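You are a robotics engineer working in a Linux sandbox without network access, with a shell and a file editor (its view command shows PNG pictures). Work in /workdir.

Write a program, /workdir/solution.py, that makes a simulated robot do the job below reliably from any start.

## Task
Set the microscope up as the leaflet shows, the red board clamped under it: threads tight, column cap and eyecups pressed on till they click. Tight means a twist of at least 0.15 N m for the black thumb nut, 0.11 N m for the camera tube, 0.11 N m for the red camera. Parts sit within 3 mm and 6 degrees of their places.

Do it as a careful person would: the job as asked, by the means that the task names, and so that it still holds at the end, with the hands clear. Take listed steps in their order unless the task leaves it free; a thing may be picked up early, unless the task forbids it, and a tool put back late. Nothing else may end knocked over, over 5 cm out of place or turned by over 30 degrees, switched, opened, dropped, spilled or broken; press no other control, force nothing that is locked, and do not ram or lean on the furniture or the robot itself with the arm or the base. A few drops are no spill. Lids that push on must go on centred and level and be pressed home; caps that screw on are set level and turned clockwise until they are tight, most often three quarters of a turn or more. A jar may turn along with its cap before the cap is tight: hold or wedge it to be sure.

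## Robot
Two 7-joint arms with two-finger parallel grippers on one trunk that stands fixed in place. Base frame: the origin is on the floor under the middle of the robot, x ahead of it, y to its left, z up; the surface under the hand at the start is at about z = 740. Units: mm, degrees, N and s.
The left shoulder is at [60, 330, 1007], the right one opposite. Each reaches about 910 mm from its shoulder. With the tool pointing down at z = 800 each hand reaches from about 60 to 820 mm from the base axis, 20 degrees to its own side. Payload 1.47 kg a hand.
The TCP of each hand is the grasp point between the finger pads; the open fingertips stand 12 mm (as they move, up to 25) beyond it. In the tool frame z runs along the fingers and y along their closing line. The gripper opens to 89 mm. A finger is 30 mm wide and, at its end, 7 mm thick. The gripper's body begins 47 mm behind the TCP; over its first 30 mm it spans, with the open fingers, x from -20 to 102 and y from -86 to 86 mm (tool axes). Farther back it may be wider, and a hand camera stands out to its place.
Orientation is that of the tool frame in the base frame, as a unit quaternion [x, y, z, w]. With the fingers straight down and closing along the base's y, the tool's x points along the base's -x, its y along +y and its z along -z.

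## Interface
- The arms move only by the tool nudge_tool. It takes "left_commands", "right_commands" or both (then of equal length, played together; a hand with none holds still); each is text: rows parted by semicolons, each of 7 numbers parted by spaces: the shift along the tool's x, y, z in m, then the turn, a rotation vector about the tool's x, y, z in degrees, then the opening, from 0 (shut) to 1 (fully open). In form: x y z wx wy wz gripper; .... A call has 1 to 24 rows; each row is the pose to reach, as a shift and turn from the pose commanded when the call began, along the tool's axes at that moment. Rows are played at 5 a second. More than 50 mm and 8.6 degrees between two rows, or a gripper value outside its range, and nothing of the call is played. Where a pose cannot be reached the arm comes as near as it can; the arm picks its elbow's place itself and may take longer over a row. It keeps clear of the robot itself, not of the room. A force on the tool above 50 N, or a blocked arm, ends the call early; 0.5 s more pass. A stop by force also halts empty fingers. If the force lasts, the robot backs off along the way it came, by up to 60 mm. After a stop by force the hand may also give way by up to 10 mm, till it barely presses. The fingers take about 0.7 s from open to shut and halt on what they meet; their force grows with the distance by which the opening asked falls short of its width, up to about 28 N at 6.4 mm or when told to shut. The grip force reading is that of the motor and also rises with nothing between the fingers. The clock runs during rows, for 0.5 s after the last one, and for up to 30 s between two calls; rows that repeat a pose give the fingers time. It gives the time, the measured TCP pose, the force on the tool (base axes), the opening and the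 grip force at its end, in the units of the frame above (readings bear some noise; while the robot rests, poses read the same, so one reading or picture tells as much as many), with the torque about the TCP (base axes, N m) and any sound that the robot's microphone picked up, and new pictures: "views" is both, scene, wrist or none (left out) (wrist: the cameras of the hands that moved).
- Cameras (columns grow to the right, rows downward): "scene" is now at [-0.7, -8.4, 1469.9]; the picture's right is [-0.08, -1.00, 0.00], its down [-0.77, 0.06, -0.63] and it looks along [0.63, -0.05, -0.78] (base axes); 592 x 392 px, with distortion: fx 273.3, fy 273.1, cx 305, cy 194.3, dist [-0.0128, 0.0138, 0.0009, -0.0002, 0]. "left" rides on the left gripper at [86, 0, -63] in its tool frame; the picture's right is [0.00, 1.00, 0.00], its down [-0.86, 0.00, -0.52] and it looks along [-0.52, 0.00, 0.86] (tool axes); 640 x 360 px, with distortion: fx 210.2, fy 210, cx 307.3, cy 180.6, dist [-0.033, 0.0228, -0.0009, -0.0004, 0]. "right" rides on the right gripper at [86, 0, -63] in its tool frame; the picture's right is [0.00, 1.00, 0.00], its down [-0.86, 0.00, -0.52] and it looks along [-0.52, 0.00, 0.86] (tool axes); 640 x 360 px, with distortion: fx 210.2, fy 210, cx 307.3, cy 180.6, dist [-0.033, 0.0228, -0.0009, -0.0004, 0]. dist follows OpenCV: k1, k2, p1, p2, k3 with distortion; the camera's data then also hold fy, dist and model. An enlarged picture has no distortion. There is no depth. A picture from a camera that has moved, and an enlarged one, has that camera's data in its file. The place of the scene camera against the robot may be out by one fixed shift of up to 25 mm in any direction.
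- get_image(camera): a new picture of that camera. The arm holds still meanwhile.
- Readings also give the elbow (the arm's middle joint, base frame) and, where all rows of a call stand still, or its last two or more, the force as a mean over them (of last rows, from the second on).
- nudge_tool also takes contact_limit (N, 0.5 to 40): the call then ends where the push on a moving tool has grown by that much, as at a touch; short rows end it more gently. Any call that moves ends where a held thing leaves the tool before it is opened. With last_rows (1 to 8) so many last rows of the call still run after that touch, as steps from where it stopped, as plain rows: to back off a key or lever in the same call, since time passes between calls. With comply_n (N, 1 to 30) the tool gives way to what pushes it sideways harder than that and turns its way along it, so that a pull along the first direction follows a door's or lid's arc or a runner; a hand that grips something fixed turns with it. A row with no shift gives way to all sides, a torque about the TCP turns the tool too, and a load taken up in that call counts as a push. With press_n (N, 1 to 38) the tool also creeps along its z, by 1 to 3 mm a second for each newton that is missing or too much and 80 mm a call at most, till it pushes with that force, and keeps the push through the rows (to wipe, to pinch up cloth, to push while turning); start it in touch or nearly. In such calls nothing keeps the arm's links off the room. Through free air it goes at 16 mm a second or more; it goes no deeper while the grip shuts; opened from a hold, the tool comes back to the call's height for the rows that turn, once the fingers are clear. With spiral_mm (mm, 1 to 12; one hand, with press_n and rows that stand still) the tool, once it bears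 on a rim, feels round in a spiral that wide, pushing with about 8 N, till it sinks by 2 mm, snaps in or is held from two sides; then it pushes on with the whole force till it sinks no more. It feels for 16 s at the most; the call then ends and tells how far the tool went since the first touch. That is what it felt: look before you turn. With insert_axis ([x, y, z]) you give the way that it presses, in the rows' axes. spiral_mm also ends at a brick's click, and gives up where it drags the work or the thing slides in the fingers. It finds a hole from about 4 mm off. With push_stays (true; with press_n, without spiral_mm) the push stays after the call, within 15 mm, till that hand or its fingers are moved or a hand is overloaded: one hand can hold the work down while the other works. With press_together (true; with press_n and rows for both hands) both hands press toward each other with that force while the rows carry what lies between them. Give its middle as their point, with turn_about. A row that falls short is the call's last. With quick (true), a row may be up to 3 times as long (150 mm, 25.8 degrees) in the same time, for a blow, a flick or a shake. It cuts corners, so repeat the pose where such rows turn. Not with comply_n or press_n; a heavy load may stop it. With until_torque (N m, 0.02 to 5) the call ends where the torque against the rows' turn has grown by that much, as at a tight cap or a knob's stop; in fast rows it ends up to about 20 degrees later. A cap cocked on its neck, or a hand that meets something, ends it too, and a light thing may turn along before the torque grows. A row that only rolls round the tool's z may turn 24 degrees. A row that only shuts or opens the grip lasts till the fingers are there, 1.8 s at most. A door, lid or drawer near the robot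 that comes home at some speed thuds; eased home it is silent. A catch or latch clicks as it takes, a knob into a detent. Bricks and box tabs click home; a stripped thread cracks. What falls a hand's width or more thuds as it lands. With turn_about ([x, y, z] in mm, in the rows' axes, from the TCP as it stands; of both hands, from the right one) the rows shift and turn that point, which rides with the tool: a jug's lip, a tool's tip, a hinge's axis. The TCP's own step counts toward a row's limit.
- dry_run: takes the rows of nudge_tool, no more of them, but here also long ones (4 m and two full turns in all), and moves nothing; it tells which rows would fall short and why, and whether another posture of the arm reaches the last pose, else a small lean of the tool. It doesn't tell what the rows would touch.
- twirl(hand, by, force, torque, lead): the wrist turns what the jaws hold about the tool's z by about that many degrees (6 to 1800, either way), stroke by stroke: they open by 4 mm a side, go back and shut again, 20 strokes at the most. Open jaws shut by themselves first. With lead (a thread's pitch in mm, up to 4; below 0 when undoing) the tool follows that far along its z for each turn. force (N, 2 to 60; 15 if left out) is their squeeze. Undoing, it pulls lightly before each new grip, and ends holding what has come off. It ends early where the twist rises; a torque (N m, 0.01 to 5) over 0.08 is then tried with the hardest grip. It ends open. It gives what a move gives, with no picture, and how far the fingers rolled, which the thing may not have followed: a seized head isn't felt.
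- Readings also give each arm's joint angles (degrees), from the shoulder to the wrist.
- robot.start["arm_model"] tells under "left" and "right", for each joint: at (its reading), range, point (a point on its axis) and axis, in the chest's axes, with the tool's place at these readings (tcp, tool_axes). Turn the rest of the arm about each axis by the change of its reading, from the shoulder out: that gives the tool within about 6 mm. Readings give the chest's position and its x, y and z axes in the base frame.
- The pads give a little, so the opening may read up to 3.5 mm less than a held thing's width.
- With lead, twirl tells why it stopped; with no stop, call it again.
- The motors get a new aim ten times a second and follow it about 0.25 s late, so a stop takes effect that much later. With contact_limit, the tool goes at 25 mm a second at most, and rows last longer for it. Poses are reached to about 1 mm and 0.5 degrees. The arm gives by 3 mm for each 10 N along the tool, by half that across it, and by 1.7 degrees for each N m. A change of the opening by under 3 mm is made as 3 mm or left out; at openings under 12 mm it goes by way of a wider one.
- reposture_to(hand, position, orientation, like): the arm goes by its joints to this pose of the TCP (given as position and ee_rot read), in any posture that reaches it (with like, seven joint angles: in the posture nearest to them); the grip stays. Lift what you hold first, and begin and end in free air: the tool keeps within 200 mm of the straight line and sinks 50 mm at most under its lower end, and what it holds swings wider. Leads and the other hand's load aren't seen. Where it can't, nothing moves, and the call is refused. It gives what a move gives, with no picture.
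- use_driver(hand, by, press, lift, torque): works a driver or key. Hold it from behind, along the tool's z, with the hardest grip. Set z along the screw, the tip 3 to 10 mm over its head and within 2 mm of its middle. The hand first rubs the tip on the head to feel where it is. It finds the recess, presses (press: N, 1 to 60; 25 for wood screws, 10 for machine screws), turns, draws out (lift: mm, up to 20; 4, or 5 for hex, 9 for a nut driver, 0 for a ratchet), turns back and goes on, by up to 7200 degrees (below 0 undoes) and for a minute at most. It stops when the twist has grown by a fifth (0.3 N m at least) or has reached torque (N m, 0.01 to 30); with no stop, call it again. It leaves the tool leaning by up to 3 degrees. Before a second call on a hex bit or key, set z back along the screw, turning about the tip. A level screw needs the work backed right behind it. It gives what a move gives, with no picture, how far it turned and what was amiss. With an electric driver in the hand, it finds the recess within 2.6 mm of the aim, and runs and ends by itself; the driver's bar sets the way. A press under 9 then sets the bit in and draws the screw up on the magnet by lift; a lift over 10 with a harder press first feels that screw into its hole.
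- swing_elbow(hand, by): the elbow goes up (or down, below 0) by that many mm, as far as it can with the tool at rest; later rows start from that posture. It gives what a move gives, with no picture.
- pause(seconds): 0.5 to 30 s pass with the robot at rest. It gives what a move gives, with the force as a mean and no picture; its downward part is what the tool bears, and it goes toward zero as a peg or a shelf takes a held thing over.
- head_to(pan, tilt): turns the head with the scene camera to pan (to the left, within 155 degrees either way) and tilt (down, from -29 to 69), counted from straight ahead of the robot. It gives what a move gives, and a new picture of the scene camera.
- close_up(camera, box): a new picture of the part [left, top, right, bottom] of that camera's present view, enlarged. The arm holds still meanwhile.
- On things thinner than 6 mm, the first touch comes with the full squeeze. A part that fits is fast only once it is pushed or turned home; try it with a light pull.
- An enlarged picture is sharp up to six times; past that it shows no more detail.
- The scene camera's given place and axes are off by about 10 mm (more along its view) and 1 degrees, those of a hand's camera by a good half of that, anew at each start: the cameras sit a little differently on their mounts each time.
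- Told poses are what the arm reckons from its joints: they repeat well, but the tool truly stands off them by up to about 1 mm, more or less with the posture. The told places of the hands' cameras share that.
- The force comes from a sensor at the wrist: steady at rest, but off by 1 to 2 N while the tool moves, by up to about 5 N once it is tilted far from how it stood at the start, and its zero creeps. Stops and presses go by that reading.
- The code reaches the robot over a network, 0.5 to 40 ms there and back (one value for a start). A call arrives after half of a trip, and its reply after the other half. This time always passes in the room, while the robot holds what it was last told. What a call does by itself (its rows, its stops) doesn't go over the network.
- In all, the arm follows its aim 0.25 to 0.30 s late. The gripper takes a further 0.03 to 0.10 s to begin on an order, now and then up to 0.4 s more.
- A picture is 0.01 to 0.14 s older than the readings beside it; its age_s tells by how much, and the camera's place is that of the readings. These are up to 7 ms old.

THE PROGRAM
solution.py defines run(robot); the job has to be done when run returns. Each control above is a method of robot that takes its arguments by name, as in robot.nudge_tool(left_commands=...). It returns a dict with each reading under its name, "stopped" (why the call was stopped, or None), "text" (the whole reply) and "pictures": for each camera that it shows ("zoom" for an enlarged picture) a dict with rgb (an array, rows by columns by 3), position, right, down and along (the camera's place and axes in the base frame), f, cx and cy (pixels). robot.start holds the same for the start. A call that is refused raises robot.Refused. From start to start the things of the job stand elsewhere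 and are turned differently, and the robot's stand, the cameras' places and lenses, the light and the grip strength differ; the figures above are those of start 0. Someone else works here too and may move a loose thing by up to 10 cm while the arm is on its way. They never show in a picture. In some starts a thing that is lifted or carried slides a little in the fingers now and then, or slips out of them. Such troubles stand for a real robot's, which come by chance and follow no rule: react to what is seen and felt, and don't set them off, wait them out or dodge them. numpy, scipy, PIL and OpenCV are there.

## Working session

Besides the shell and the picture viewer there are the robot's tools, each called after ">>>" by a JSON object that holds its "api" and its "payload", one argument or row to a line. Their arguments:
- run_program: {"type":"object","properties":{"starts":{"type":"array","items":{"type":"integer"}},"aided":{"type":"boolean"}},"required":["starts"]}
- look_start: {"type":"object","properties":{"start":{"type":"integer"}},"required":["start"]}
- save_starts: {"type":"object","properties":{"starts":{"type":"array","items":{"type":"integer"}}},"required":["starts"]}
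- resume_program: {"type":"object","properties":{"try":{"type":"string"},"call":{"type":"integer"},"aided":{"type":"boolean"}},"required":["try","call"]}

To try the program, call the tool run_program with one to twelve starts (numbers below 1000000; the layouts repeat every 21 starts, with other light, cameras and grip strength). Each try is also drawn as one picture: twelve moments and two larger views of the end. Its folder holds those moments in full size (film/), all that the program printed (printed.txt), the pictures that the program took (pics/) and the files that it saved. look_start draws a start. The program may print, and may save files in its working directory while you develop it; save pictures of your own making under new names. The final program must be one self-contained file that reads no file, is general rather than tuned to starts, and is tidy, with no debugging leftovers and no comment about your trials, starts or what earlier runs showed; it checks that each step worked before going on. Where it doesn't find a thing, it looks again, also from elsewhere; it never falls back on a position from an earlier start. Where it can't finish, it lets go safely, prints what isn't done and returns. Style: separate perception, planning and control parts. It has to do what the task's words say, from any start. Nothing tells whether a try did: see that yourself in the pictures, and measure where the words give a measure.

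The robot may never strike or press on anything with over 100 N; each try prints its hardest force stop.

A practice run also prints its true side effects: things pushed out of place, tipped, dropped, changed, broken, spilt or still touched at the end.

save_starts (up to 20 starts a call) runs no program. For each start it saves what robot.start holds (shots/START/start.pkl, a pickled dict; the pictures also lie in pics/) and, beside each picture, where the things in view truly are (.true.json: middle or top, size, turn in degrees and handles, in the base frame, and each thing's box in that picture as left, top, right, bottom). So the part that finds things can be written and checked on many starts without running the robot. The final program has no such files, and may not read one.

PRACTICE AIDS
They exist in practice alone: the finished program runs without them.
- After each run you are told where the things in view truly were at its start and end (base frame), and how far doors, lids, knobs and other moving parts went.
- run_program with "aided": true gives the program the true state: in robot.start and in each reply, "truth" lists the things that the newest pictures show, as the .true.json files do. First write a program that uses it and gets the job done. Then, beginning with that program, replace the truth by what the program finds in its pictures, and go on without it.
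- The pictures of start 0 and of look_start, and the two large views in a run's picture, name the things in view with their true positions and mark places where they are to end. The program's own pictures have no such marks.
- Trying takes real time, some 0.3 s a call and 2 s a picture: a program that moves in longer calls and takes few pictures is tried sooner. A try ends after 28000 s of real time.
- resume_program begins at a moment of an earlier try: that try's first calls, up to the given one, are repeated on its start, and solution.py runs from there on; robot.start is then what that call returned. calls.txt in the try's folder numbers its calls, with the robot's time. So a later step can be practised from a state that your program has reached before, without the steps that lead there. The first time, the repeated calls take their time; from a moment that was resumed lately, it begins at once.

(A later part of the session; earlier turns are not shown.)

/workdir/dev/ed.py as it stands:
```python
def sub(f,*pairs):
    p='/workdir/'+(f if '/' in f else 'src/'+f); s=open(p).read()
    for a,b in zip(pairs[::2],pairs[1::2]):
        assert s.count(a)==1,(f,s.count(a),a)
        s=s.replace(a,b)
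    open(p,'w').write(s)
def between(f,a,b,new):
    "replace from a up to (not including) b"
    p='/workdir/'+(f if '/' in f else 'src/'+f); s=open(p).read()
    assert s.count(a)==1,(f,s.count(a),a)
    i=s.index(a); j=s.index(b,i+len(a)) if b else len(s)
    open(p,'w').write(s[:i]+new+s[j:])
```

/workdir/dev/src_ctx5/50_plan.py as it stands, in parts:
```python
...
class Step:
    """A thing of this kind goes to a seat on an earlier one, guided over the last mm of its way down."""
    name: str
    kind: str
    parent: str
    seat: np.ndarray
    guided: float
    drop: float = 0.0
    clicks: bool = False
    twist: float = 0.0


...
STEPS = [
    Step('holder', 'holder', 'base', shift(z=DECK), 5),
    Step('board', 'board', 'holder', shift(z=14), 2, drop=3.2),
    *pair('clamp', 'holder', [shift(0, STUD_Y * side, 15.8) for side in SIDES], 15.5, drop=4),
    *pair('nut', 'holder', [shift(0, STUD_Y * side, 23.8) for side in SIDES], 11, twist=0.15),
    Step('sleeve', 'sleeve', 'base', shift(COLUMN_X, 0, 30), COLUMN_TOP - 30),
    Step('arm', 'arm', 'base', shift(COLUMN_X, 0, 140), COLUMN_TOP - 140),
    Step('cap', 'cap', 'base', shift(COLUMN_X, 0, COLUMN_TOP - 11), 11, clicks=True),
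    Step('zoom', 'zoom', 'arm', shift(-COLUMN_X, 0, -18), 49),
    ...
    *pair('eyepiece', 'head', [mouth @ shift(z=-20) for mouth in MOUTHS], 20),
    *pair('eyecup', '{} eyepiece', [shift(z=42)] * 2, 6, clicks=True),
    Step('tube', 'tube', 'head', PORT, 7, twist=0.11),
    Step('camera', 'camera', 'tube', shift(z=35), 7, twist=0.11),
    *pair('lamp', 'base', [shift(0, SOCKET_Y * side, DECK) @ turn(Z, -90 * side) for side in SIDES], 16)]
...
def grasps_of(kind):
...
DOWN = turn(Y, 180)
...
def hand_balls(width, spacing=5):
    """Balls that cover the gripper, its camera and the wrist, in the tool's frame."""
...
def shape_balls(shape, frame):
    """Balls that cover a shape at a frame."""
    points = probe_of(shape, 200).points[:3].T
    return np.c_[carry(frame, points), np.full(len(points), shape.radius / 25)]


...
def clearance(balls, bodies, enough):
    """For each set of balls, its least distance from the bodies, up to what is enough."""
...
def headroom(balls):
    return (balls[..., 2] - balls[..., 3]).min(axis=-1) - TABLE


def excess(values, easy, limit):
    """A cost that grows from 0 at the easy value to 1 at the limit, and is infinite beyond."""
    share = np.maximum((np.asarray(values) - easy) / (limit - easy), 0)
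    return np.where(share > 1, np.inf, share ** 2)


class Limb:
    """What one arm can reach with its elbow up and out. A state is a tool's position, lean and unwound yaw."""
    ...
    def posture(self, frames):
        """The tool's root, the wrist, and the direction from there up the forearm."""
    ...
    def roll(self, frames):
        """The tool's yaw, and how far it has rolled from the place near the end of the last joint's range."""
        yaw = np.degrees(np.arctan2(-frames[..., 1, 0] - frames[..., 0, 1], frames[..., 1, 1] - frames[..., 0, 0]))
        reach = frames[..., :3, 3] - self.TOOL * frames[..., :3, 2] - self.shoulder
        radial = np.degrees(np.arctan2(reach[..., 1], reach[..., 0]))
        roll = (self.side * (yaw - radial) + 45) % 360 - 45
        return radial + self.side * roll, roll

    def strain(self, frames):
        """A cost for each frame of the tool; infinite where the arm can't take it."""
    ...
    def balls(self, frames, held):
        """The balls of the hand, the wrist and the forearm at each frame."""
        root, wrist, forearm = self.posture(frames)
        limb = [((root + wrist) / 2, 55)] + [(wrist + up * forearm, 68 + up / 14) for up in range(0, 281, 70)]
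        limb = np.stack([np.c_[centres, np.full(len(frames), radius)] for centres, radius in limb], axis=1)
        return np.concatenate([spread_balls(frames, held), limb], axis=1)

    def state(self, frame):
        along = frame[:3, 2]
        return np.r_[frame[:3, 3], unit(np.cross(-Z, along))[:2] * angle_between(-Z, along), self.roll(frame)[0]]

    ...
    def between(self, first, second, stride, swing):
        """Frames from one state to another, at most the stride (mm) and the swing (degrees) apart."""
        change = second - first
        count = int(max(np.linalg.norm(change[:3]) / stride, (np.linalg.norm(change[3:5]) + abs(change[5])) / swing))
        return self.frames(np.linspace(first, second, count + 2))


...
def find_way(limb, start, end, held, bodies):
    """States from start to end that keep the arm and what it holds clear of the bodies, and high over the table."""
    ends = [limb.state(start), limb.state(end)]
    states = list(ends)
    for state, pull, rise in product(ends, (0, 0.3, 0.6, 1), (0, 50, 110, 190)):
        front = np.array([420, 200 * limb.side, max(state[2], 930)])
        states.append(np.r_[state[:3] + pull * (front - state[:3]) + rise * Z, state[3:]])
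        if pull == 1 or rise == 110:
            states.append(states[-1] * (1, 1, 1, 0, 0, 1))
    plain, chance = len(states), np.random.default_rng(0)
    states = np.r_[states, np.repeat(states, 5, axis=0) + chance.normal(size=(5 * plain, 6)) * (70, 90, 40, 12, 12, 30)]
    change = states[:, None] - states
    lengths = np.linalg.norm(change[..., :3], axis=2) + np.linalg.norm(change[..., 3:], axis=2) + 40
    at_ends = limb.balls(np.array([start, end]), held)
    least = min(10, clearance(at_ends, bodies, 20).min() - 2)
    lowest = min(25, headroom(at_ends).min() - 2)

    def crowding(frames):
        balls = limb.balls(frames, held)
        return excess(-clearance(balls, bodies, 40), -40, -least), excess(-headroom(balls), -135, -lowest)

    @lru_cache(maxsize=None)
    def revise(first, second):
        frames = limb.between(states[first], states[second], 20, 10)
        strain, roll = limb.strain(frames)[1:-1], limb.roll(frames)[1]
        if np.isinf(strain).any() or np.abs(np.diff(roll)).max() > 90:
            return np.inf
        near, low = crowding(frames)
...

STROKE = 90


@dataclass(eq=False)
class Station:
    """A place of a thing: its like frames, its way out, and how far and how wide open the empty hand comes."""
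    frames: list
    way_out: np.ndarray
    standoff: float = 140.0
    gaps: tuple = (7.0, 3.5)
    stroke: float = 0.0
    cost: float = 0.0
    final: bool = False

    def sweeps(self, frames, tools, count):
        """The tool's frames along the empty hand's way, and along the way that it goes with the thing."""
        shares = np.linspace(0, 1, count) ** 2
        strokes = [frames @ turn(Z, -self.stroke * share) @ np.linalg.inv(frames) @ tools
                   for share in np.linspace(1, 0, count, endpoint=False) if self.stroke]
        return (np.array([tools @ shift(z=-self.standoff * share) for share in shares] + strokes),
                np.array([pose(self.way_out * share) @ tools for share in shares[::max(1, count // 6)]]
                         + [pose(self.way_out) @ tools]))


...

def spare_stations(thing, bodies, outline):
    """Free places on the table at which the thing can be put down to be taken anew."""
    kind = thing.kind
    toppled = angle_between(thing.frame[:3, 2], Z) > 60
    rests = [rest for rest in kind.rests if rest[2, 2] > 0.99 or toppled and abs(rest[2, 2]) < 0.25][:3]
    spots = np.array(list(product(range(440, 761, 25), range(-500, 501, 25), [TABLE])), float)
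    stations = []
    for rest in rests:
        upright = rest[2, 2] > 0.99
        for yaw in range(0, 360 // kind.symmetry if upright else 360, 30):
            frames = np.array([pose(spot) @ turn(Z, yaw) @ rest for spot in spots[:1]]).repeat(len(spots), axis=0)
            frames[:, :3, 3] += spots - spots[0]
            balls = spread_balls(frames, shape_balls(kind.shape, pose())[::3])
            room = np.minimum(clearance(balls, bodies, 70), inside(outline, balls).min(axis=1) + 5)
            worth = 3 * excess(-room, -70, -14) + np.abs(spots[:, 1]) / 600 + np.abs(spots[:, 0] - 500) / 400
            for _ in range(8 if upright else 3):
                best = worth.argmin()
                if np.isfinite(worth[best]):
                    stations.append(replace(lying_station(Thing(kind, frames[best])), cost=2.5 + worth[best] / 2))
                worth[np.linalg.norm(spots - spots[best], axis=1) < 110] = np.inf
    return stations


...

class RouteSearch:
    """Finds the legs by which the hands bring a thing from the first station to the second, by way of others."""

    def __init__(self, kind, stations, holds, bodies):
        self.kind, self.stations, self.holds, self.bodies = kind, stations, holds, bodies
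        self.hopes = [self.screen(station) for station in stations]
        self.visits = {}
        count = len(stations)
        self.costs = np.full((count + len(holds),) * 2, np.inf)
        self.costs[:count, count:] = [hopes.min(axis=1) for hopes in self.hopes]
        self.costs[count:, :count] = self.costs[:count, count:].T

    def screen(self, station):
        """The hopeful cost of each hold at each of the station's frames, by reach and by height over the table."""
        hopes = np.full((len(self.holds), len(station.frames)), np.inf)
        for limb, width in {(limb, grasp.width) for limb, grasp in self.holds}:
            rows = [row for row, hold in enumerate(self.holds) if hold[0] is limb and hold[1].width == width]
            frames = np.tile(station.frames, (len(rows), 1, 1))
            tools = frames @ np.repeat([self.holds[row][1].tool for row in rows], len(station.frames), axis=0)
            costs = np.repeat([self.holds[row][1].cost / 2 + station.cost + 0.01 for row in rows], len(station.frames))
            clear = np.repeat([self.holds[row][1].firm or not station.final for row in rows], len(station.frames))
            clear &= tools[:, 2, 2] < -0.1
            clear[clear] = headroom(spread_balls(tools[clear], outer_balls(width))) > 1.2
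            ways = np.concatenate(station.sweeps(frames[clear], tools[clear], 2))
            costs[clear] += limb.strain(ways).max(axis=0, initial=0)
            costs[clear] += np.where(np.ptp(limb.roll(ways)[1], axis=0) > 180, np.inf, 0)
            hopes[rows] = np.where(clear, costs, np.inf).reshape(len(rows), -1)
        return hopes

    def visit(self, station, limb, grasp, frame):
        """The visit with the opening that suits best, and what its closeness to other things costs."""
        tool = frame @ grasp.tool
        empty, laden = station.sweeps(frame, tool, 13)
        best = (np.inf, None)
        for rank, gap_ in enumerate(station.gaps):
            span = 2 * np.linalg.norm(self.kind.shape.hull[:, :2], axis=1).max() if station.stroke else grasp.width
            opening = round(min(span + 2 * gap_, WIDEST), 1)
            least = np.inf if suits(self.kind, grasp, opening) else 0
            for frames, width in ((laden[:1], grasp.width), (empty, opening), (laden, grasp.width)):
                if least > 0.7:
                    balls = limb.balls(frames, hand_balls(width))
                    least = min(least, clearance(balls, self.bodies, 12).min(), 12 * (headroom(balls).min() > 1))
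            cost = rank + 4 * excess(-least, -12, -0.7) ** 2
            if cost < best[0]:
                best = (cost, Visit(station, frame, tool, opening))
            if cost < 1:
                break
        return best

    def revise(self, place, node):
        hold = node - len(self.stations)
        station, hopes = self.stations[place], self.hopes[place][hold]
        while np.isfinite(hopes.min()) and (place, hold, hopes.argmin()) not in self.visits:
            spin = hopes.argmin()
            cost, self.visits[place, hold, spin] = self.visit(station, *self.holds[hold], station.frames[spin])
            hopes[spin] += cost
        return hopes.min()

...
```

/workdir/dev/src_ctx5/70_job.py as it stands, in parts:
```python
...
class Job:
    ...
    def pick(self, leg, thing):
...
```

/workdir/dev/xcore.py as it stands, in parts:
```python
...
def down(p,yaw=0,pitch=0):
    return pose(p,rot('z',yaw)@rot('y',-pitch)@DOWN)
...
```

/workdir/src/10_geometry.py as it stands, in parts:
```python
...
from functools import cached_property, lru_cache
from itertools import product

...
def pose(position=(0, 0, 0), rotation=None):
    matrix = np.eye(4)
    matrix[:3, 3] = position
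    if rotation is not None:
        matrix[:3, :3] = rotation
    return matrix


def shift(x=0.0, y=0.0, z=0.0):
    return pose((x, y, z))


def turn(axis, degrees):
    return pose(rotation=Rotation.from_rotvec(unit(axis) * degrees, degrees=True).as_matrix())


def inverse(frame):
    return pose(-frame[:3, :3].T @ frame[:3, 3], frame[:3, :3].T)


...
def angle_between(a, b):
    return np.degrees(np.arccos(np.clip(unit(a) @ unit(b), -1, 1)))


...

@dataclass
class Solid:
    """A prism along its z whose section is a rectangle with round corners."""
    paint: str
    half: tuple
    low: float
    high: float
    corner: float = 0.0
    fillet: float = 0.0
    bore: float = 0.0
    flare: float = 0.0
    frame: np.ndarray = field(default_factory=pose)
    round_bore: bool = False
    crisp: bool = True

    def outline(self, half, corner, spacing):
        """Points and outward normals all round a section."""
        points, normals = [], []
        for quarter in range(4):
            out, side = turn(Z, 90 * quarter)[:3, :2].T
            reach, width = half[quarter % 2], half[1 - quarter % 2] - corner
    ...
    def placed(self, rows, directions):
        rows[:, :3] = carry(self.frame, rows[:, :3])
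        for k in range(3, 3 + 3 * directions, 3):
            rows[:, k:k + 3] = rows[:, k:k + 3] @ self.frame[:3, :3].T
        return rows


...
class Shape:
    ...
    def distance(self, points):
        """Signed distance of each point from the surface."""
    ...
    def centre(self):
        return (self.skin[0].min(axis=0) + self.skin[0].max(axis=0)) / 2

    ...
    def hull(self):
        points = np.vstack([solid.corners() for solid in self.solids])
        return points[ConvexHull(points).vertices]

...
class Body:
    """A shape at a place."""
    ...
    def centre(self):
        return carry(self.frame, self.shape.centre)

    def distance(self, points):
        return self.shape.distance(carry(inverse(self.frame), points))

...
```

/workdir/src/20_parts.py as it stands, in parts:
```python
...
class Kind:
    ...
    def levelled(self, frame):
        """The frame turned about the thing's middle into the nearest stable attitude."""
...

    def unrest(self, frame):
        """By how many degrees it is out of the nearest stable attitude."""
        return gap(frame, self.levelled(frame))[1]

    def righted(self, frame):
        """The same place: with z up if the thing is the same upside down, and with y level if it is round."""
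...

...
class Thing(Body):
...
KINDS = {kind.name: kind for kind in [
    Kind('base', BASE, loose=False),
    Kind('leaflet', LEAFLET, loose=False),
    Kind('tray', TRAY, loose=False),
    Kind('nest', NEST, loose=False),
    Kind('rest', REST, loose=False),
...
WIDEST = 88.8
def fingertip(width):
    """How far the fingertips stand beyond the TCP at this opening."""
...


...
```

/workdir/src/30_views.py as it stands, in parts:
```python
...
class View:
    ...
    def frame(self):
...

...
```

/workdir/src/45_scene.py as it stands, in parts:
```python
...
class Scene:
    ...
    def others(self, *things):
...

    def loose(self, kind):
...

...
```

```bash
cd /workdir/dev; export OMP_NUM_THREADS=1 OPENBLAS_NUM_THREADS=1
python3 - <<'E'
from ed import *
sub('10_geometry.py',"from itertools import product","from itertools import islice, product")
sub('50_plan.py','''    """A thing of this kind goes to a seat on an earlier one, guided over the last mm of its way down."""
''','''    """A thing of this kind goes to a seat on an earlier one, guided over the last mm of its way down.

    It is let go the drop above its seat, or pressed by fingertips that far apart, or turned on a thread till tight.
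    """
''','''    clicks: bool = False
    twist: float = 0.0
''','''    press: float = 0.0
    lead: float = 0.0
    twist: float = 0.0
''',"11, twist=0.15)","11, lead=1, twist=0.15)","11, clicks=True)","11, press=14)","6, clicks=True)","6, press=25)",
"PORT, 7, twist=0.11)","PORT, 7, lead=1.8, twist=0.11)","shift(z=35), 7, twist=0.11)","shift(z=35), 7, lead=1.8, twist=0.11)",
'''        """The balls of the hand, the wrist and the forearm at each frame."""
        root, wrist, forearm = self.posture(frames)
''','''        """The balls of the hand, the wrist and the forearm at each frame, with more margin far from the TCP."""
        root, wrist, forearm = self.posture(frames)
        held = np.c_[held[:, :3], held[:, 3] + np.interp(np.linalg.norm(held[:, :3], axis=1), (55, 115), (0, 4))]
''',"front = np.array([420,","front = np.array([450,",
'''    least = min(10, clearance(at_ends, bodies, 20).min() - 2)
    lowest = min(25, headroom(at_ends).min() - 2)

    def crowding(frames):
        balls = limb.balls(frames, held)
''','''    room, lowest = clearance(at_ends, bodies, 20), min(25, headroom(at_ends).min() - 2)
    if room[1] < -3:
        return None

    def crowding(frames):
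        balls = limb.balls(frames, held)
        away = np.linalg.norm(frames[:, None, :3, 3] - [start[:3, 3], end[:3, 3]], axis=2)
        least = np.minimum(10, (room - 2 + 0.08 * away).min(axis=1))
''')
between('50_plan.py',"STROKE = 90\n","    def sweeps(",'''STROKE = 90


@dataclass(eq=False)
class Station:
    """A place of a thing: its like frames, its way out, and how far and how wide open the empty hand comes.

    A seat has its step, and a crowd of bodies that have yet to be set up before its turn comes.
    """
    frames: list
    way_out: np.ndarray
    standoff: float = 140.0
    gaps: tuple = (7.0, 3.5)
    cost: float = 0.0
    step: Step = None
    crowd: tuple = ()

    @property
    def stroke(self):
        return STROKE if self.step and self.step.twist else 0

''')
between('50_plan.py',"@dataclass\nclass Leg:","def spare_stations(",'''@dataclass
class Leg:
    thing: Thing
    limb: Limb
    grasp: Grasp
    pick: Visit
    put: Visit


def lying_station(thing):
    return Station([thing.frame @ spin for spin in thing.kind.turns], 40 * Z)


def seat_station(step, seat, crowd):
    spins = Kind('thread', None, Kind.ROUND).turns if step.twist else KINDS[step.kind].turns
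    return Station([seat @ shift(z=step.drop) @ spin for spin in spins], seat[:3, 2] * (step.guided + 25),
                   standoff=60, gaps=(3.5,), step=step, crowd=crowd)


''')
between('50_plan.py',"class RouteSearch:","    def screen(",'''class RouteSearch:
    """Finds the legs by which the hands bring a thing from the first station to the second, by way of others."""

    def __init__(self, thing, stations, holds, bodies):
        self.thing, self.kind, self.stations, self.holds, self.bodies = thing, thing.kind, stations, holds, bodies
        self.hopes, self.visits = [self.screen(station) for station in stations], {}
        self.costs = np.array([hopes.min(axis=1) for hopes in self.hopes])

''')
sub('50_plan.py',"firm or not station.final for","firm or not station.step for","        best = (np.inf, None)\n        for rank, gap_ in enumerate(station.gaps):","        best, bodies = (np.inf, None), [*self.bodies, *station.crowd]\n        for rank, slack in enumerate(station.gaps):",
"span + 2 * gap_","span + 2 * slack","clearance(balls, self.bodies, 12)","clearance(balls, bodies, 12)")
between('50_plan.py',"    def revise(self, place, node):",None,'''    def confirm(self, place, hold):
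        """Replaces the hopeful cost of a hold at a station by the true one; gives the visit if that is no worse."""
        station, hopes, hope = self.stations[place], self.hopes[place][hold], self.costs[place, hold]
        while np.isfinite(hopes.min()) and (place, hold, hopes.argmin()) not in self.visits:
            spin = hopes.argmin()
            cost, self.visits[place, hold, spin] = self.visit(station, *self.holds[hold], station.frames[spin])
            hopes[spin] += cost
        self.costs[place, hold] = hopes.min()
        return self.visits.get((place, hold, hopes.argmin())) if hopes.min() <= hope < np.inf else None

    def cheapest(self, fewest):
        """The cost of the route that seems cheapest, and its legs as rows of place, hold and next place."""
        best, routes, found = np.r_[0, np.full(len(self.stations) - 1, np.inf)], [[]] * len(self.stations), (np.inf, [])
        for count in range(1, 5):
            places = np.flatnonzero(best < found[0])
            if not len(places):
                break
            offers = best[places, None] + self.costs[places]
            arrivals = offers.min(axis=0) + self.costs
            holds, best = arrivals.argmin(axis=1), arrivals.min(axis=1)
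            origins = places[offers[:, holds].argmin(axis=0)]
            routes = [routes[origin] + [(origin, hold, end)] for end, (origin, hold) in enumerate(zip(origins, holds))]
            if count >= fewest and best[1] < found[0]:
                found = (best[1], routes[1])
            best[:2] = np.inf
        return found

    def routes(self, fewest):
        """The costs and first legs of routes, the cheapest first; each shuns the first leg of the one before."""
        while (found := self.cheapest(fewest))[1]:
            cost, links = found
            if all(self.confirm(place, hold) for origin, hold, end in links[::-1] for place in (end, origin)):
                origin, hold, end = links[0]
                yield cost, Leg(self.thing, *self.holds[hold], self.confirm(origin, hold), self.confirm(end, hold))
                for place in (origin, end):
                    hopes = self.hopes[place][hold]
                    hopes[hopes.argmin()] += 2
                    self.costs[place, hold] = hopes.min()


# =====================================================================================
# Planning: what to do next
# =====================================================================================

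SURVEY_LANES = {'left': (510, 300, 90), 'right': (-560, -340, -120)}
SURVEY_PATTERNS = ((0, 0, 0), (-40, 70, -22), (30, -40, 14))


class Planner:
    EASY = 10

    def __init__(self, limbs, scene):
        self.limbs, self.scene = limbs, scene

    def survey_frames(self, limb, pattern):
        """The tool's frames for pictures of its half of the table, moved outward where the microscope stands."""
        ahead, aside, yaw = SURVEY_PATTERNS[pattern % len(SURVEY_PATTERNS)] * np.array([1, limb.side, limb.side])
        lanes = SURVEY_LANES[limb.name]
        for x, y, pitch in [(516, y, 0) for y in lanes] + [(685, y, 11) for y in lanes[::-1]]:
            attitude = turn(Z, yaw) @ turn(Y, -pitch) @ DOWN
            frames = np.array([shift(x + ahead, y + aside + limb.side * out, 1050) @ attitude
                               for out in (*range(0, 201, 25), -50, -100)])
            room = clearance(limb.balls(frames, hand_balls(WIDEST, 12)), self.scene.things, 40)
            yield from frames[np.isfinite(limb.strain(frames)) & (room > 30)][:1]

    def open_steps(self):
        return [step for step in STEPS if step.name not in self.scene.placed]

    def things_for(self, step):
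        """The things that may serve for a step, the one on its own side first."""
        things = self.scene.loose(KINDS[step.kind])
        return sorted(things, key=lambda thing: thing.centre[1], reverse=not step.name.startswith('right'))

    def goal_of(self, step):
        seats, crowd = {name: thing.frame for name, thing in self.scene.placed.items()}, []
        for earlier in self.open_steps():
            seats[earlier.name] = seats[earlier.parent] @ earlier.seat
            if earlier is step:
                return seat_station(step, seats[step.name], tuple(crowd))
            crowd.append(Body(KINDS[earlier.kind].shape, seats[earlier.name]))

    def passable(self, leg, bodies):
        """Whether there are ways to the thing, on with it, and home again."""
        limb, shape, empty = leg.limb, leg.thing.shape, hand_balls(WIDEST, 12)
        laden = np.vstack([hand_balls(leg.grasp.width, 12), shape_balls(shape, inverse(leg.grasp.tool))])
        return (find_way(limb, limb.home, leg.pick.hover, empty, [*bodies, leg.thing])
                and find_way(limb, leg.pick.lifted, leg.put.lifted, laden, bodies)
                and find_way(limb, leg.put.hover, limb.home, hand_balls(leg.put.opening, 12),
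                             [*bodies, Body(shape, leg.put.frame)]))

    def route(self, thing, stations, bodies, fewest=1):
        """The cost and the first leg of the best route of a thing from where it lies to the first station."""
        source, goal = lying_station(thing), stations[0]
        if np.linalg.norm(thing.frame[:3, 3] - goal.frames[0][:3, 3]) < 15:
            source = replace(source, way_out=goal.way_out, standoff=100)
        holds = [(limb, grasp) for limb in self.limbs for grasp in grasps_of(thing.kind)]
        routes = islice(RouteSearch(thing, [source, *stations], holds, bodies).routes(fewest), 8)
        return next((route for route in routes if self.passable(route[1], bodies)), (np.inf, None))

    def first_leg(self, thing, step, bodies):
        """How to move the thing next: to its seat or, if that is hard or not yet due, to a better place."""
        goal, due = self.goal_of(step), step is self.open_steps()[0]
        routes = [self.route(thing, [goal], bodies) if due else (np.inf, None)]
        if routes[0][0] > self.EASY:
            spares = spare_stations(thing, [*self.scene.things, *goal.crowd], self.scene.outline)
            routes.append(self.route(thing, [goal, *(replace(spare, crowd=goal.crowd) for spare in spares)], bodies, 2))
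        return min(routes, key=lambda route: route[0])[1]

    def next_leg(self, step):
        """The next leg toward a step: of a thing of its kind or, where that is hemmed in, of a neighbour."""
        things = self.things_for(step)
        for thing in things:
            if leg := self.first_leg(thing, step, self.scene.others(thing)):
                return leg
        for thing in things:
            later = [(other, later) for later in self.open_steps()[1:] for other in self.things_for(later)[:1]]
            for other, its_step in sorted(later, key=lambda item: item[0].distance([thing.centre])[0])[:3]:
                if self.first_leg(thing, step, self.scene.others(thing, other)):
                    return self.first_leg(other, its_step, self.scene.others(other))

    def early_leg(self, step):
        """A leg that moves the thing for a later step, if the microscope would be in the way of it by then."""
        steps = self.open_steps()
        gone = [thing for earlier in steps[:steps.index(step)] for thing in self.things_for(earlier)[:1]]
        goal = self.goal_of(step)
        for thing in self.things_for(step)[:1]:
            bodies = self.scene.others(thing, *gone)
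            cost = self.route(thing, [goal], [*bodies, *goal.crowd])[0]
            if cost > self.EASY and (np.isinf(cost) or cost > self.route(thing, [goal], bodies)[0] + 1):
                return self.first_leg(thing, step, self.scene.others(thing))

    def rechecked(self, leg, visit):
        """The visit anew for the leg's grasp and the visit's frame, if it is still in reach and free."""
        station = replace(visit.station, frames=[visit.frame])
        search = RouteSearch(leg.thing, [station], [(leg.limb, leg.grasp)], self.scene.others(leg.thing))
        return search.confirm(0, 0) or search.confirm(0, 0)

    def pressing_frame(self, limb, thing, opening, near):
        """The tool's frame that sets the lowest edges of its fingertips on the middle of the thing's top."""
        top = thing.frame @ shift(z=thing.shape.hull[:, 2].max() + 3.9)
        poses = list(product(range(0, 360, 15), range(-40, 41, 10)))
        frames = np.array([top @ turn(Z, spin) @ turn(Y, 180 + lean) @ shift(12 * np.sign(lean), 0, 3.9 - fingertip(opening))
                           for spin, lean in poses])
        ways = np.array([pose(thing.frame[:3, 2] * height) @ frames for height in (-4, 12, 30)])
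        costs = limb.strain(ways).max(axis=0) + np.abs(poses)[:, 1] / 8 + np.abs(limb.roll(frames)[1] - limb.roll(near)[1]) / 200
        for way in ways:
            room = clearance(limb.balls(way, hand_balls(opening)), self.scene.others(thing), 12)
            costs += 2 * excess(-room, -12, -0.7) ** 2
        return frames[costs.argmin()] if np.isfinite(costs.min()) else None
''')
E
cat > p1.py <<'E'
from lib import *
LIMBS=[Limb('left',(60,330,1007)),Limb('right',(60,-330,1007))]
def desc(l):
    def v(x):
        s=l.limb.state(x.tool); return '(%d,%d l%d r%d o%d)'%(x.frame[0,3],x.frame[1,3],np.hypot(*s[3:5]),l.limb.roll(x.tool)[1],x.opening)
    return '%s %s g%d/%.1f %s>%s'%(l.thing.kind.name,l.limb.name[0],angle_between(l.grasp.tool[:3,2],-Z),l.grasp.cost,v(l.pick),v(l.put))
def scene(s):
    sc=Scene(); sc.things=[Thing(KINDS[n],f) for n,f in pickle.load(open('det/%d.pkl'%s,'rb'))]; sc.outline=pickle.load(open('det/o%d.pkl'%s,'rb'))
    sc.placed={'base':[t for t in sc.things if t.kind.name=='base'][0]}
    for t in sc.things:
        if t.kind.loose and t.kind.name!='arm' and (t.kind.unrest(t.frame)<8 or t.kind.name=='clamp'): t.frame=t.kind.righted(t.kind.levelled(t.frame))
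    return sc
def sim(s,full):
    sc=scene(s); P=Planner(LIMBS,sc); o=[]; t00=time.time(); costs=[]
    old=P.route
    def route(*a,**k):
        r=old(*a,**k); costs.append(round(float(r[0]),1)); return r
    P.route=route
    for st in STEPS:
        if st.name=='arm':
            for later in P.open_steps()[1:]:
                t0=time.time(); costs.clear(); l=P.early_leg(later)
                if l: l.thing.frame=l.put.frame
                if len(costs)>1: o.append('EARLY %s %s %s %.0fs'%(later.name,l and desc(l),costs,time.time()-t0))
        t0=time.time(); txt=[]; costs.clear()
        for _ in range(5):
            l=P.next_leg(st)
            if not l: txt.append('NO ROUTE' if P.things_for(st) else 'MISSING'); break
            txt.append(desc(l)); l.thing.frame=l.put.frame
            if l.put.station.step: break
        th=l.thing if l else (P.things_for(st)+[Thing(KINDS[st.kind],pose())])[0]
        if th not in sc.things: sc.things.append(th)
        th.frame=sc.placed[st.parent].frame@st.seat; sc.placed[st.name]=th
        if st.press and l:
            f=P.pressing_frame(l.limb,th,st.press,l.put.tool); txt[-1]+=' press '+('NONE' if f is None else '%d'%angle_between(f[:3,2],-th.frame[:3,2]))
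        if full or not l or len(txt)>1 or costs[0]>9 or 'NONE' in txt[-1]: o.append('%s: %s %s %.0fs'%(st.name,' | '.join(txt),costs,time.time()-t0))
    n=[len(list(P.survey_frames(l,k))) for k in range(3) for l in LIMBS]
    print(s,sc.placed['base'].frame[:2,3].round(),n,'%.0fs'%(time.time()-t00),'\n   '+'\n   '.join(o),flush=True)
if __name__=='__main__':
    for s in map(int,sys.argv[1:]): sim(s,len(sys.argv)==2)
E
timeout 560 python3 p1.py 0
```

```text
0 [602. -91.] [6, 6, 5, 5, 6, 6] 90s 
   holder: holder r g7/1.0 (656,-307 l7 r97 o66)>(601,-91 l7 r117 o59) [2.8] 3s
   board: board r g0/0.0 (552,-296 l0 r93 o48)>(601,-91 l0 r113 o41) [4.1] 1s
   left clamp: clamp r g7/0.6 (552,-376 l7 r174 o48)>(601,-47 l7 r206 o41) [2.2] 2s
   right clamp: clamp r g7/0.6 (551,-443 l7 r166 o48)>(601,-135 l7 r198 o41) [2.3] 1s
   left nut: nut r g34/2.0 (813,-67 l35 r126 o31)>(601,-47 l35 r120 o31) [9.1] 5s
   right nut: nut r g0/0.3 (498,-592 l0 r166 o38)>(601,-135 l0 r49 o31) [0.9] 4s
   sleeve: sleeve r g27/2.2 (465,260 l27 r135 o52)>(698,-91 l28 r204 o45) [4.0] 1s
   EARLY tube tube r g104/4.3 (776,-354 l21 r199 o43)>(682,-290 l21 r-17 o43) [inf, 20.6] 3s
   arm: arm l g49/2.3 (718,372 l44 r273 o66)>(698,-91 l49 r109 o59) [7.8] 1s
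   cap: cap r g14/0.8 (426,-234 l14 r36 o48)>(698,-91 l15 r202 o41) press 10 [2.1] 1s
   zoom: zoom l g27/1.5 (813,145 l27 r152 o60)>(601,-91 l28 r225 o53) [2.6] 1s
   head: head r g0/0.0 (481,158 l34 r144 o68)>(601,-91 l0 r203 o61) [1.2] 1s
   left eyepiece: eyepiece l g0/0.4 (463,371 l0 r83 o44)>(564,-60 l30 r242 o37) [1.2] 2s
   right eyepiece: eyepiece r g0/0.4 (452,-25 l0 r198 o44)>(564,-122 l30 r195 o37) [1.2] 4s
   left eyecup: eyecup r g0/0.0 (455,-114 l0 r148 o49)>(543,-61 l30 r202 o42) press 0 [1.2] 5s
   right eyecup: eyecup r g0/0.0 (578,-618 l0 r164 o49)>(543,-123 l30 r195 o42) press 0 [1.2] 2s
   tube: tube r g27/2.4 (682,-290 l61 r137 o43)>(618,-91 l28 r-8 o36) [9.0] 3s
   camera: camera r g14/0.6 (745,-553 l15 r215 o60)>(618,-91 l15 r138 o69) [1.0] 1s
   left lamp: lamp r g49/3.0 (769,-244 l49 r94 o38)>(601,4 l50 r224 o31) [6.5] 12s
   right lamp: lamp r g7/1.0 (687,-412 l8 r5 o38)>(601,-187 l8 r280 o31) [2.0] 3s
```

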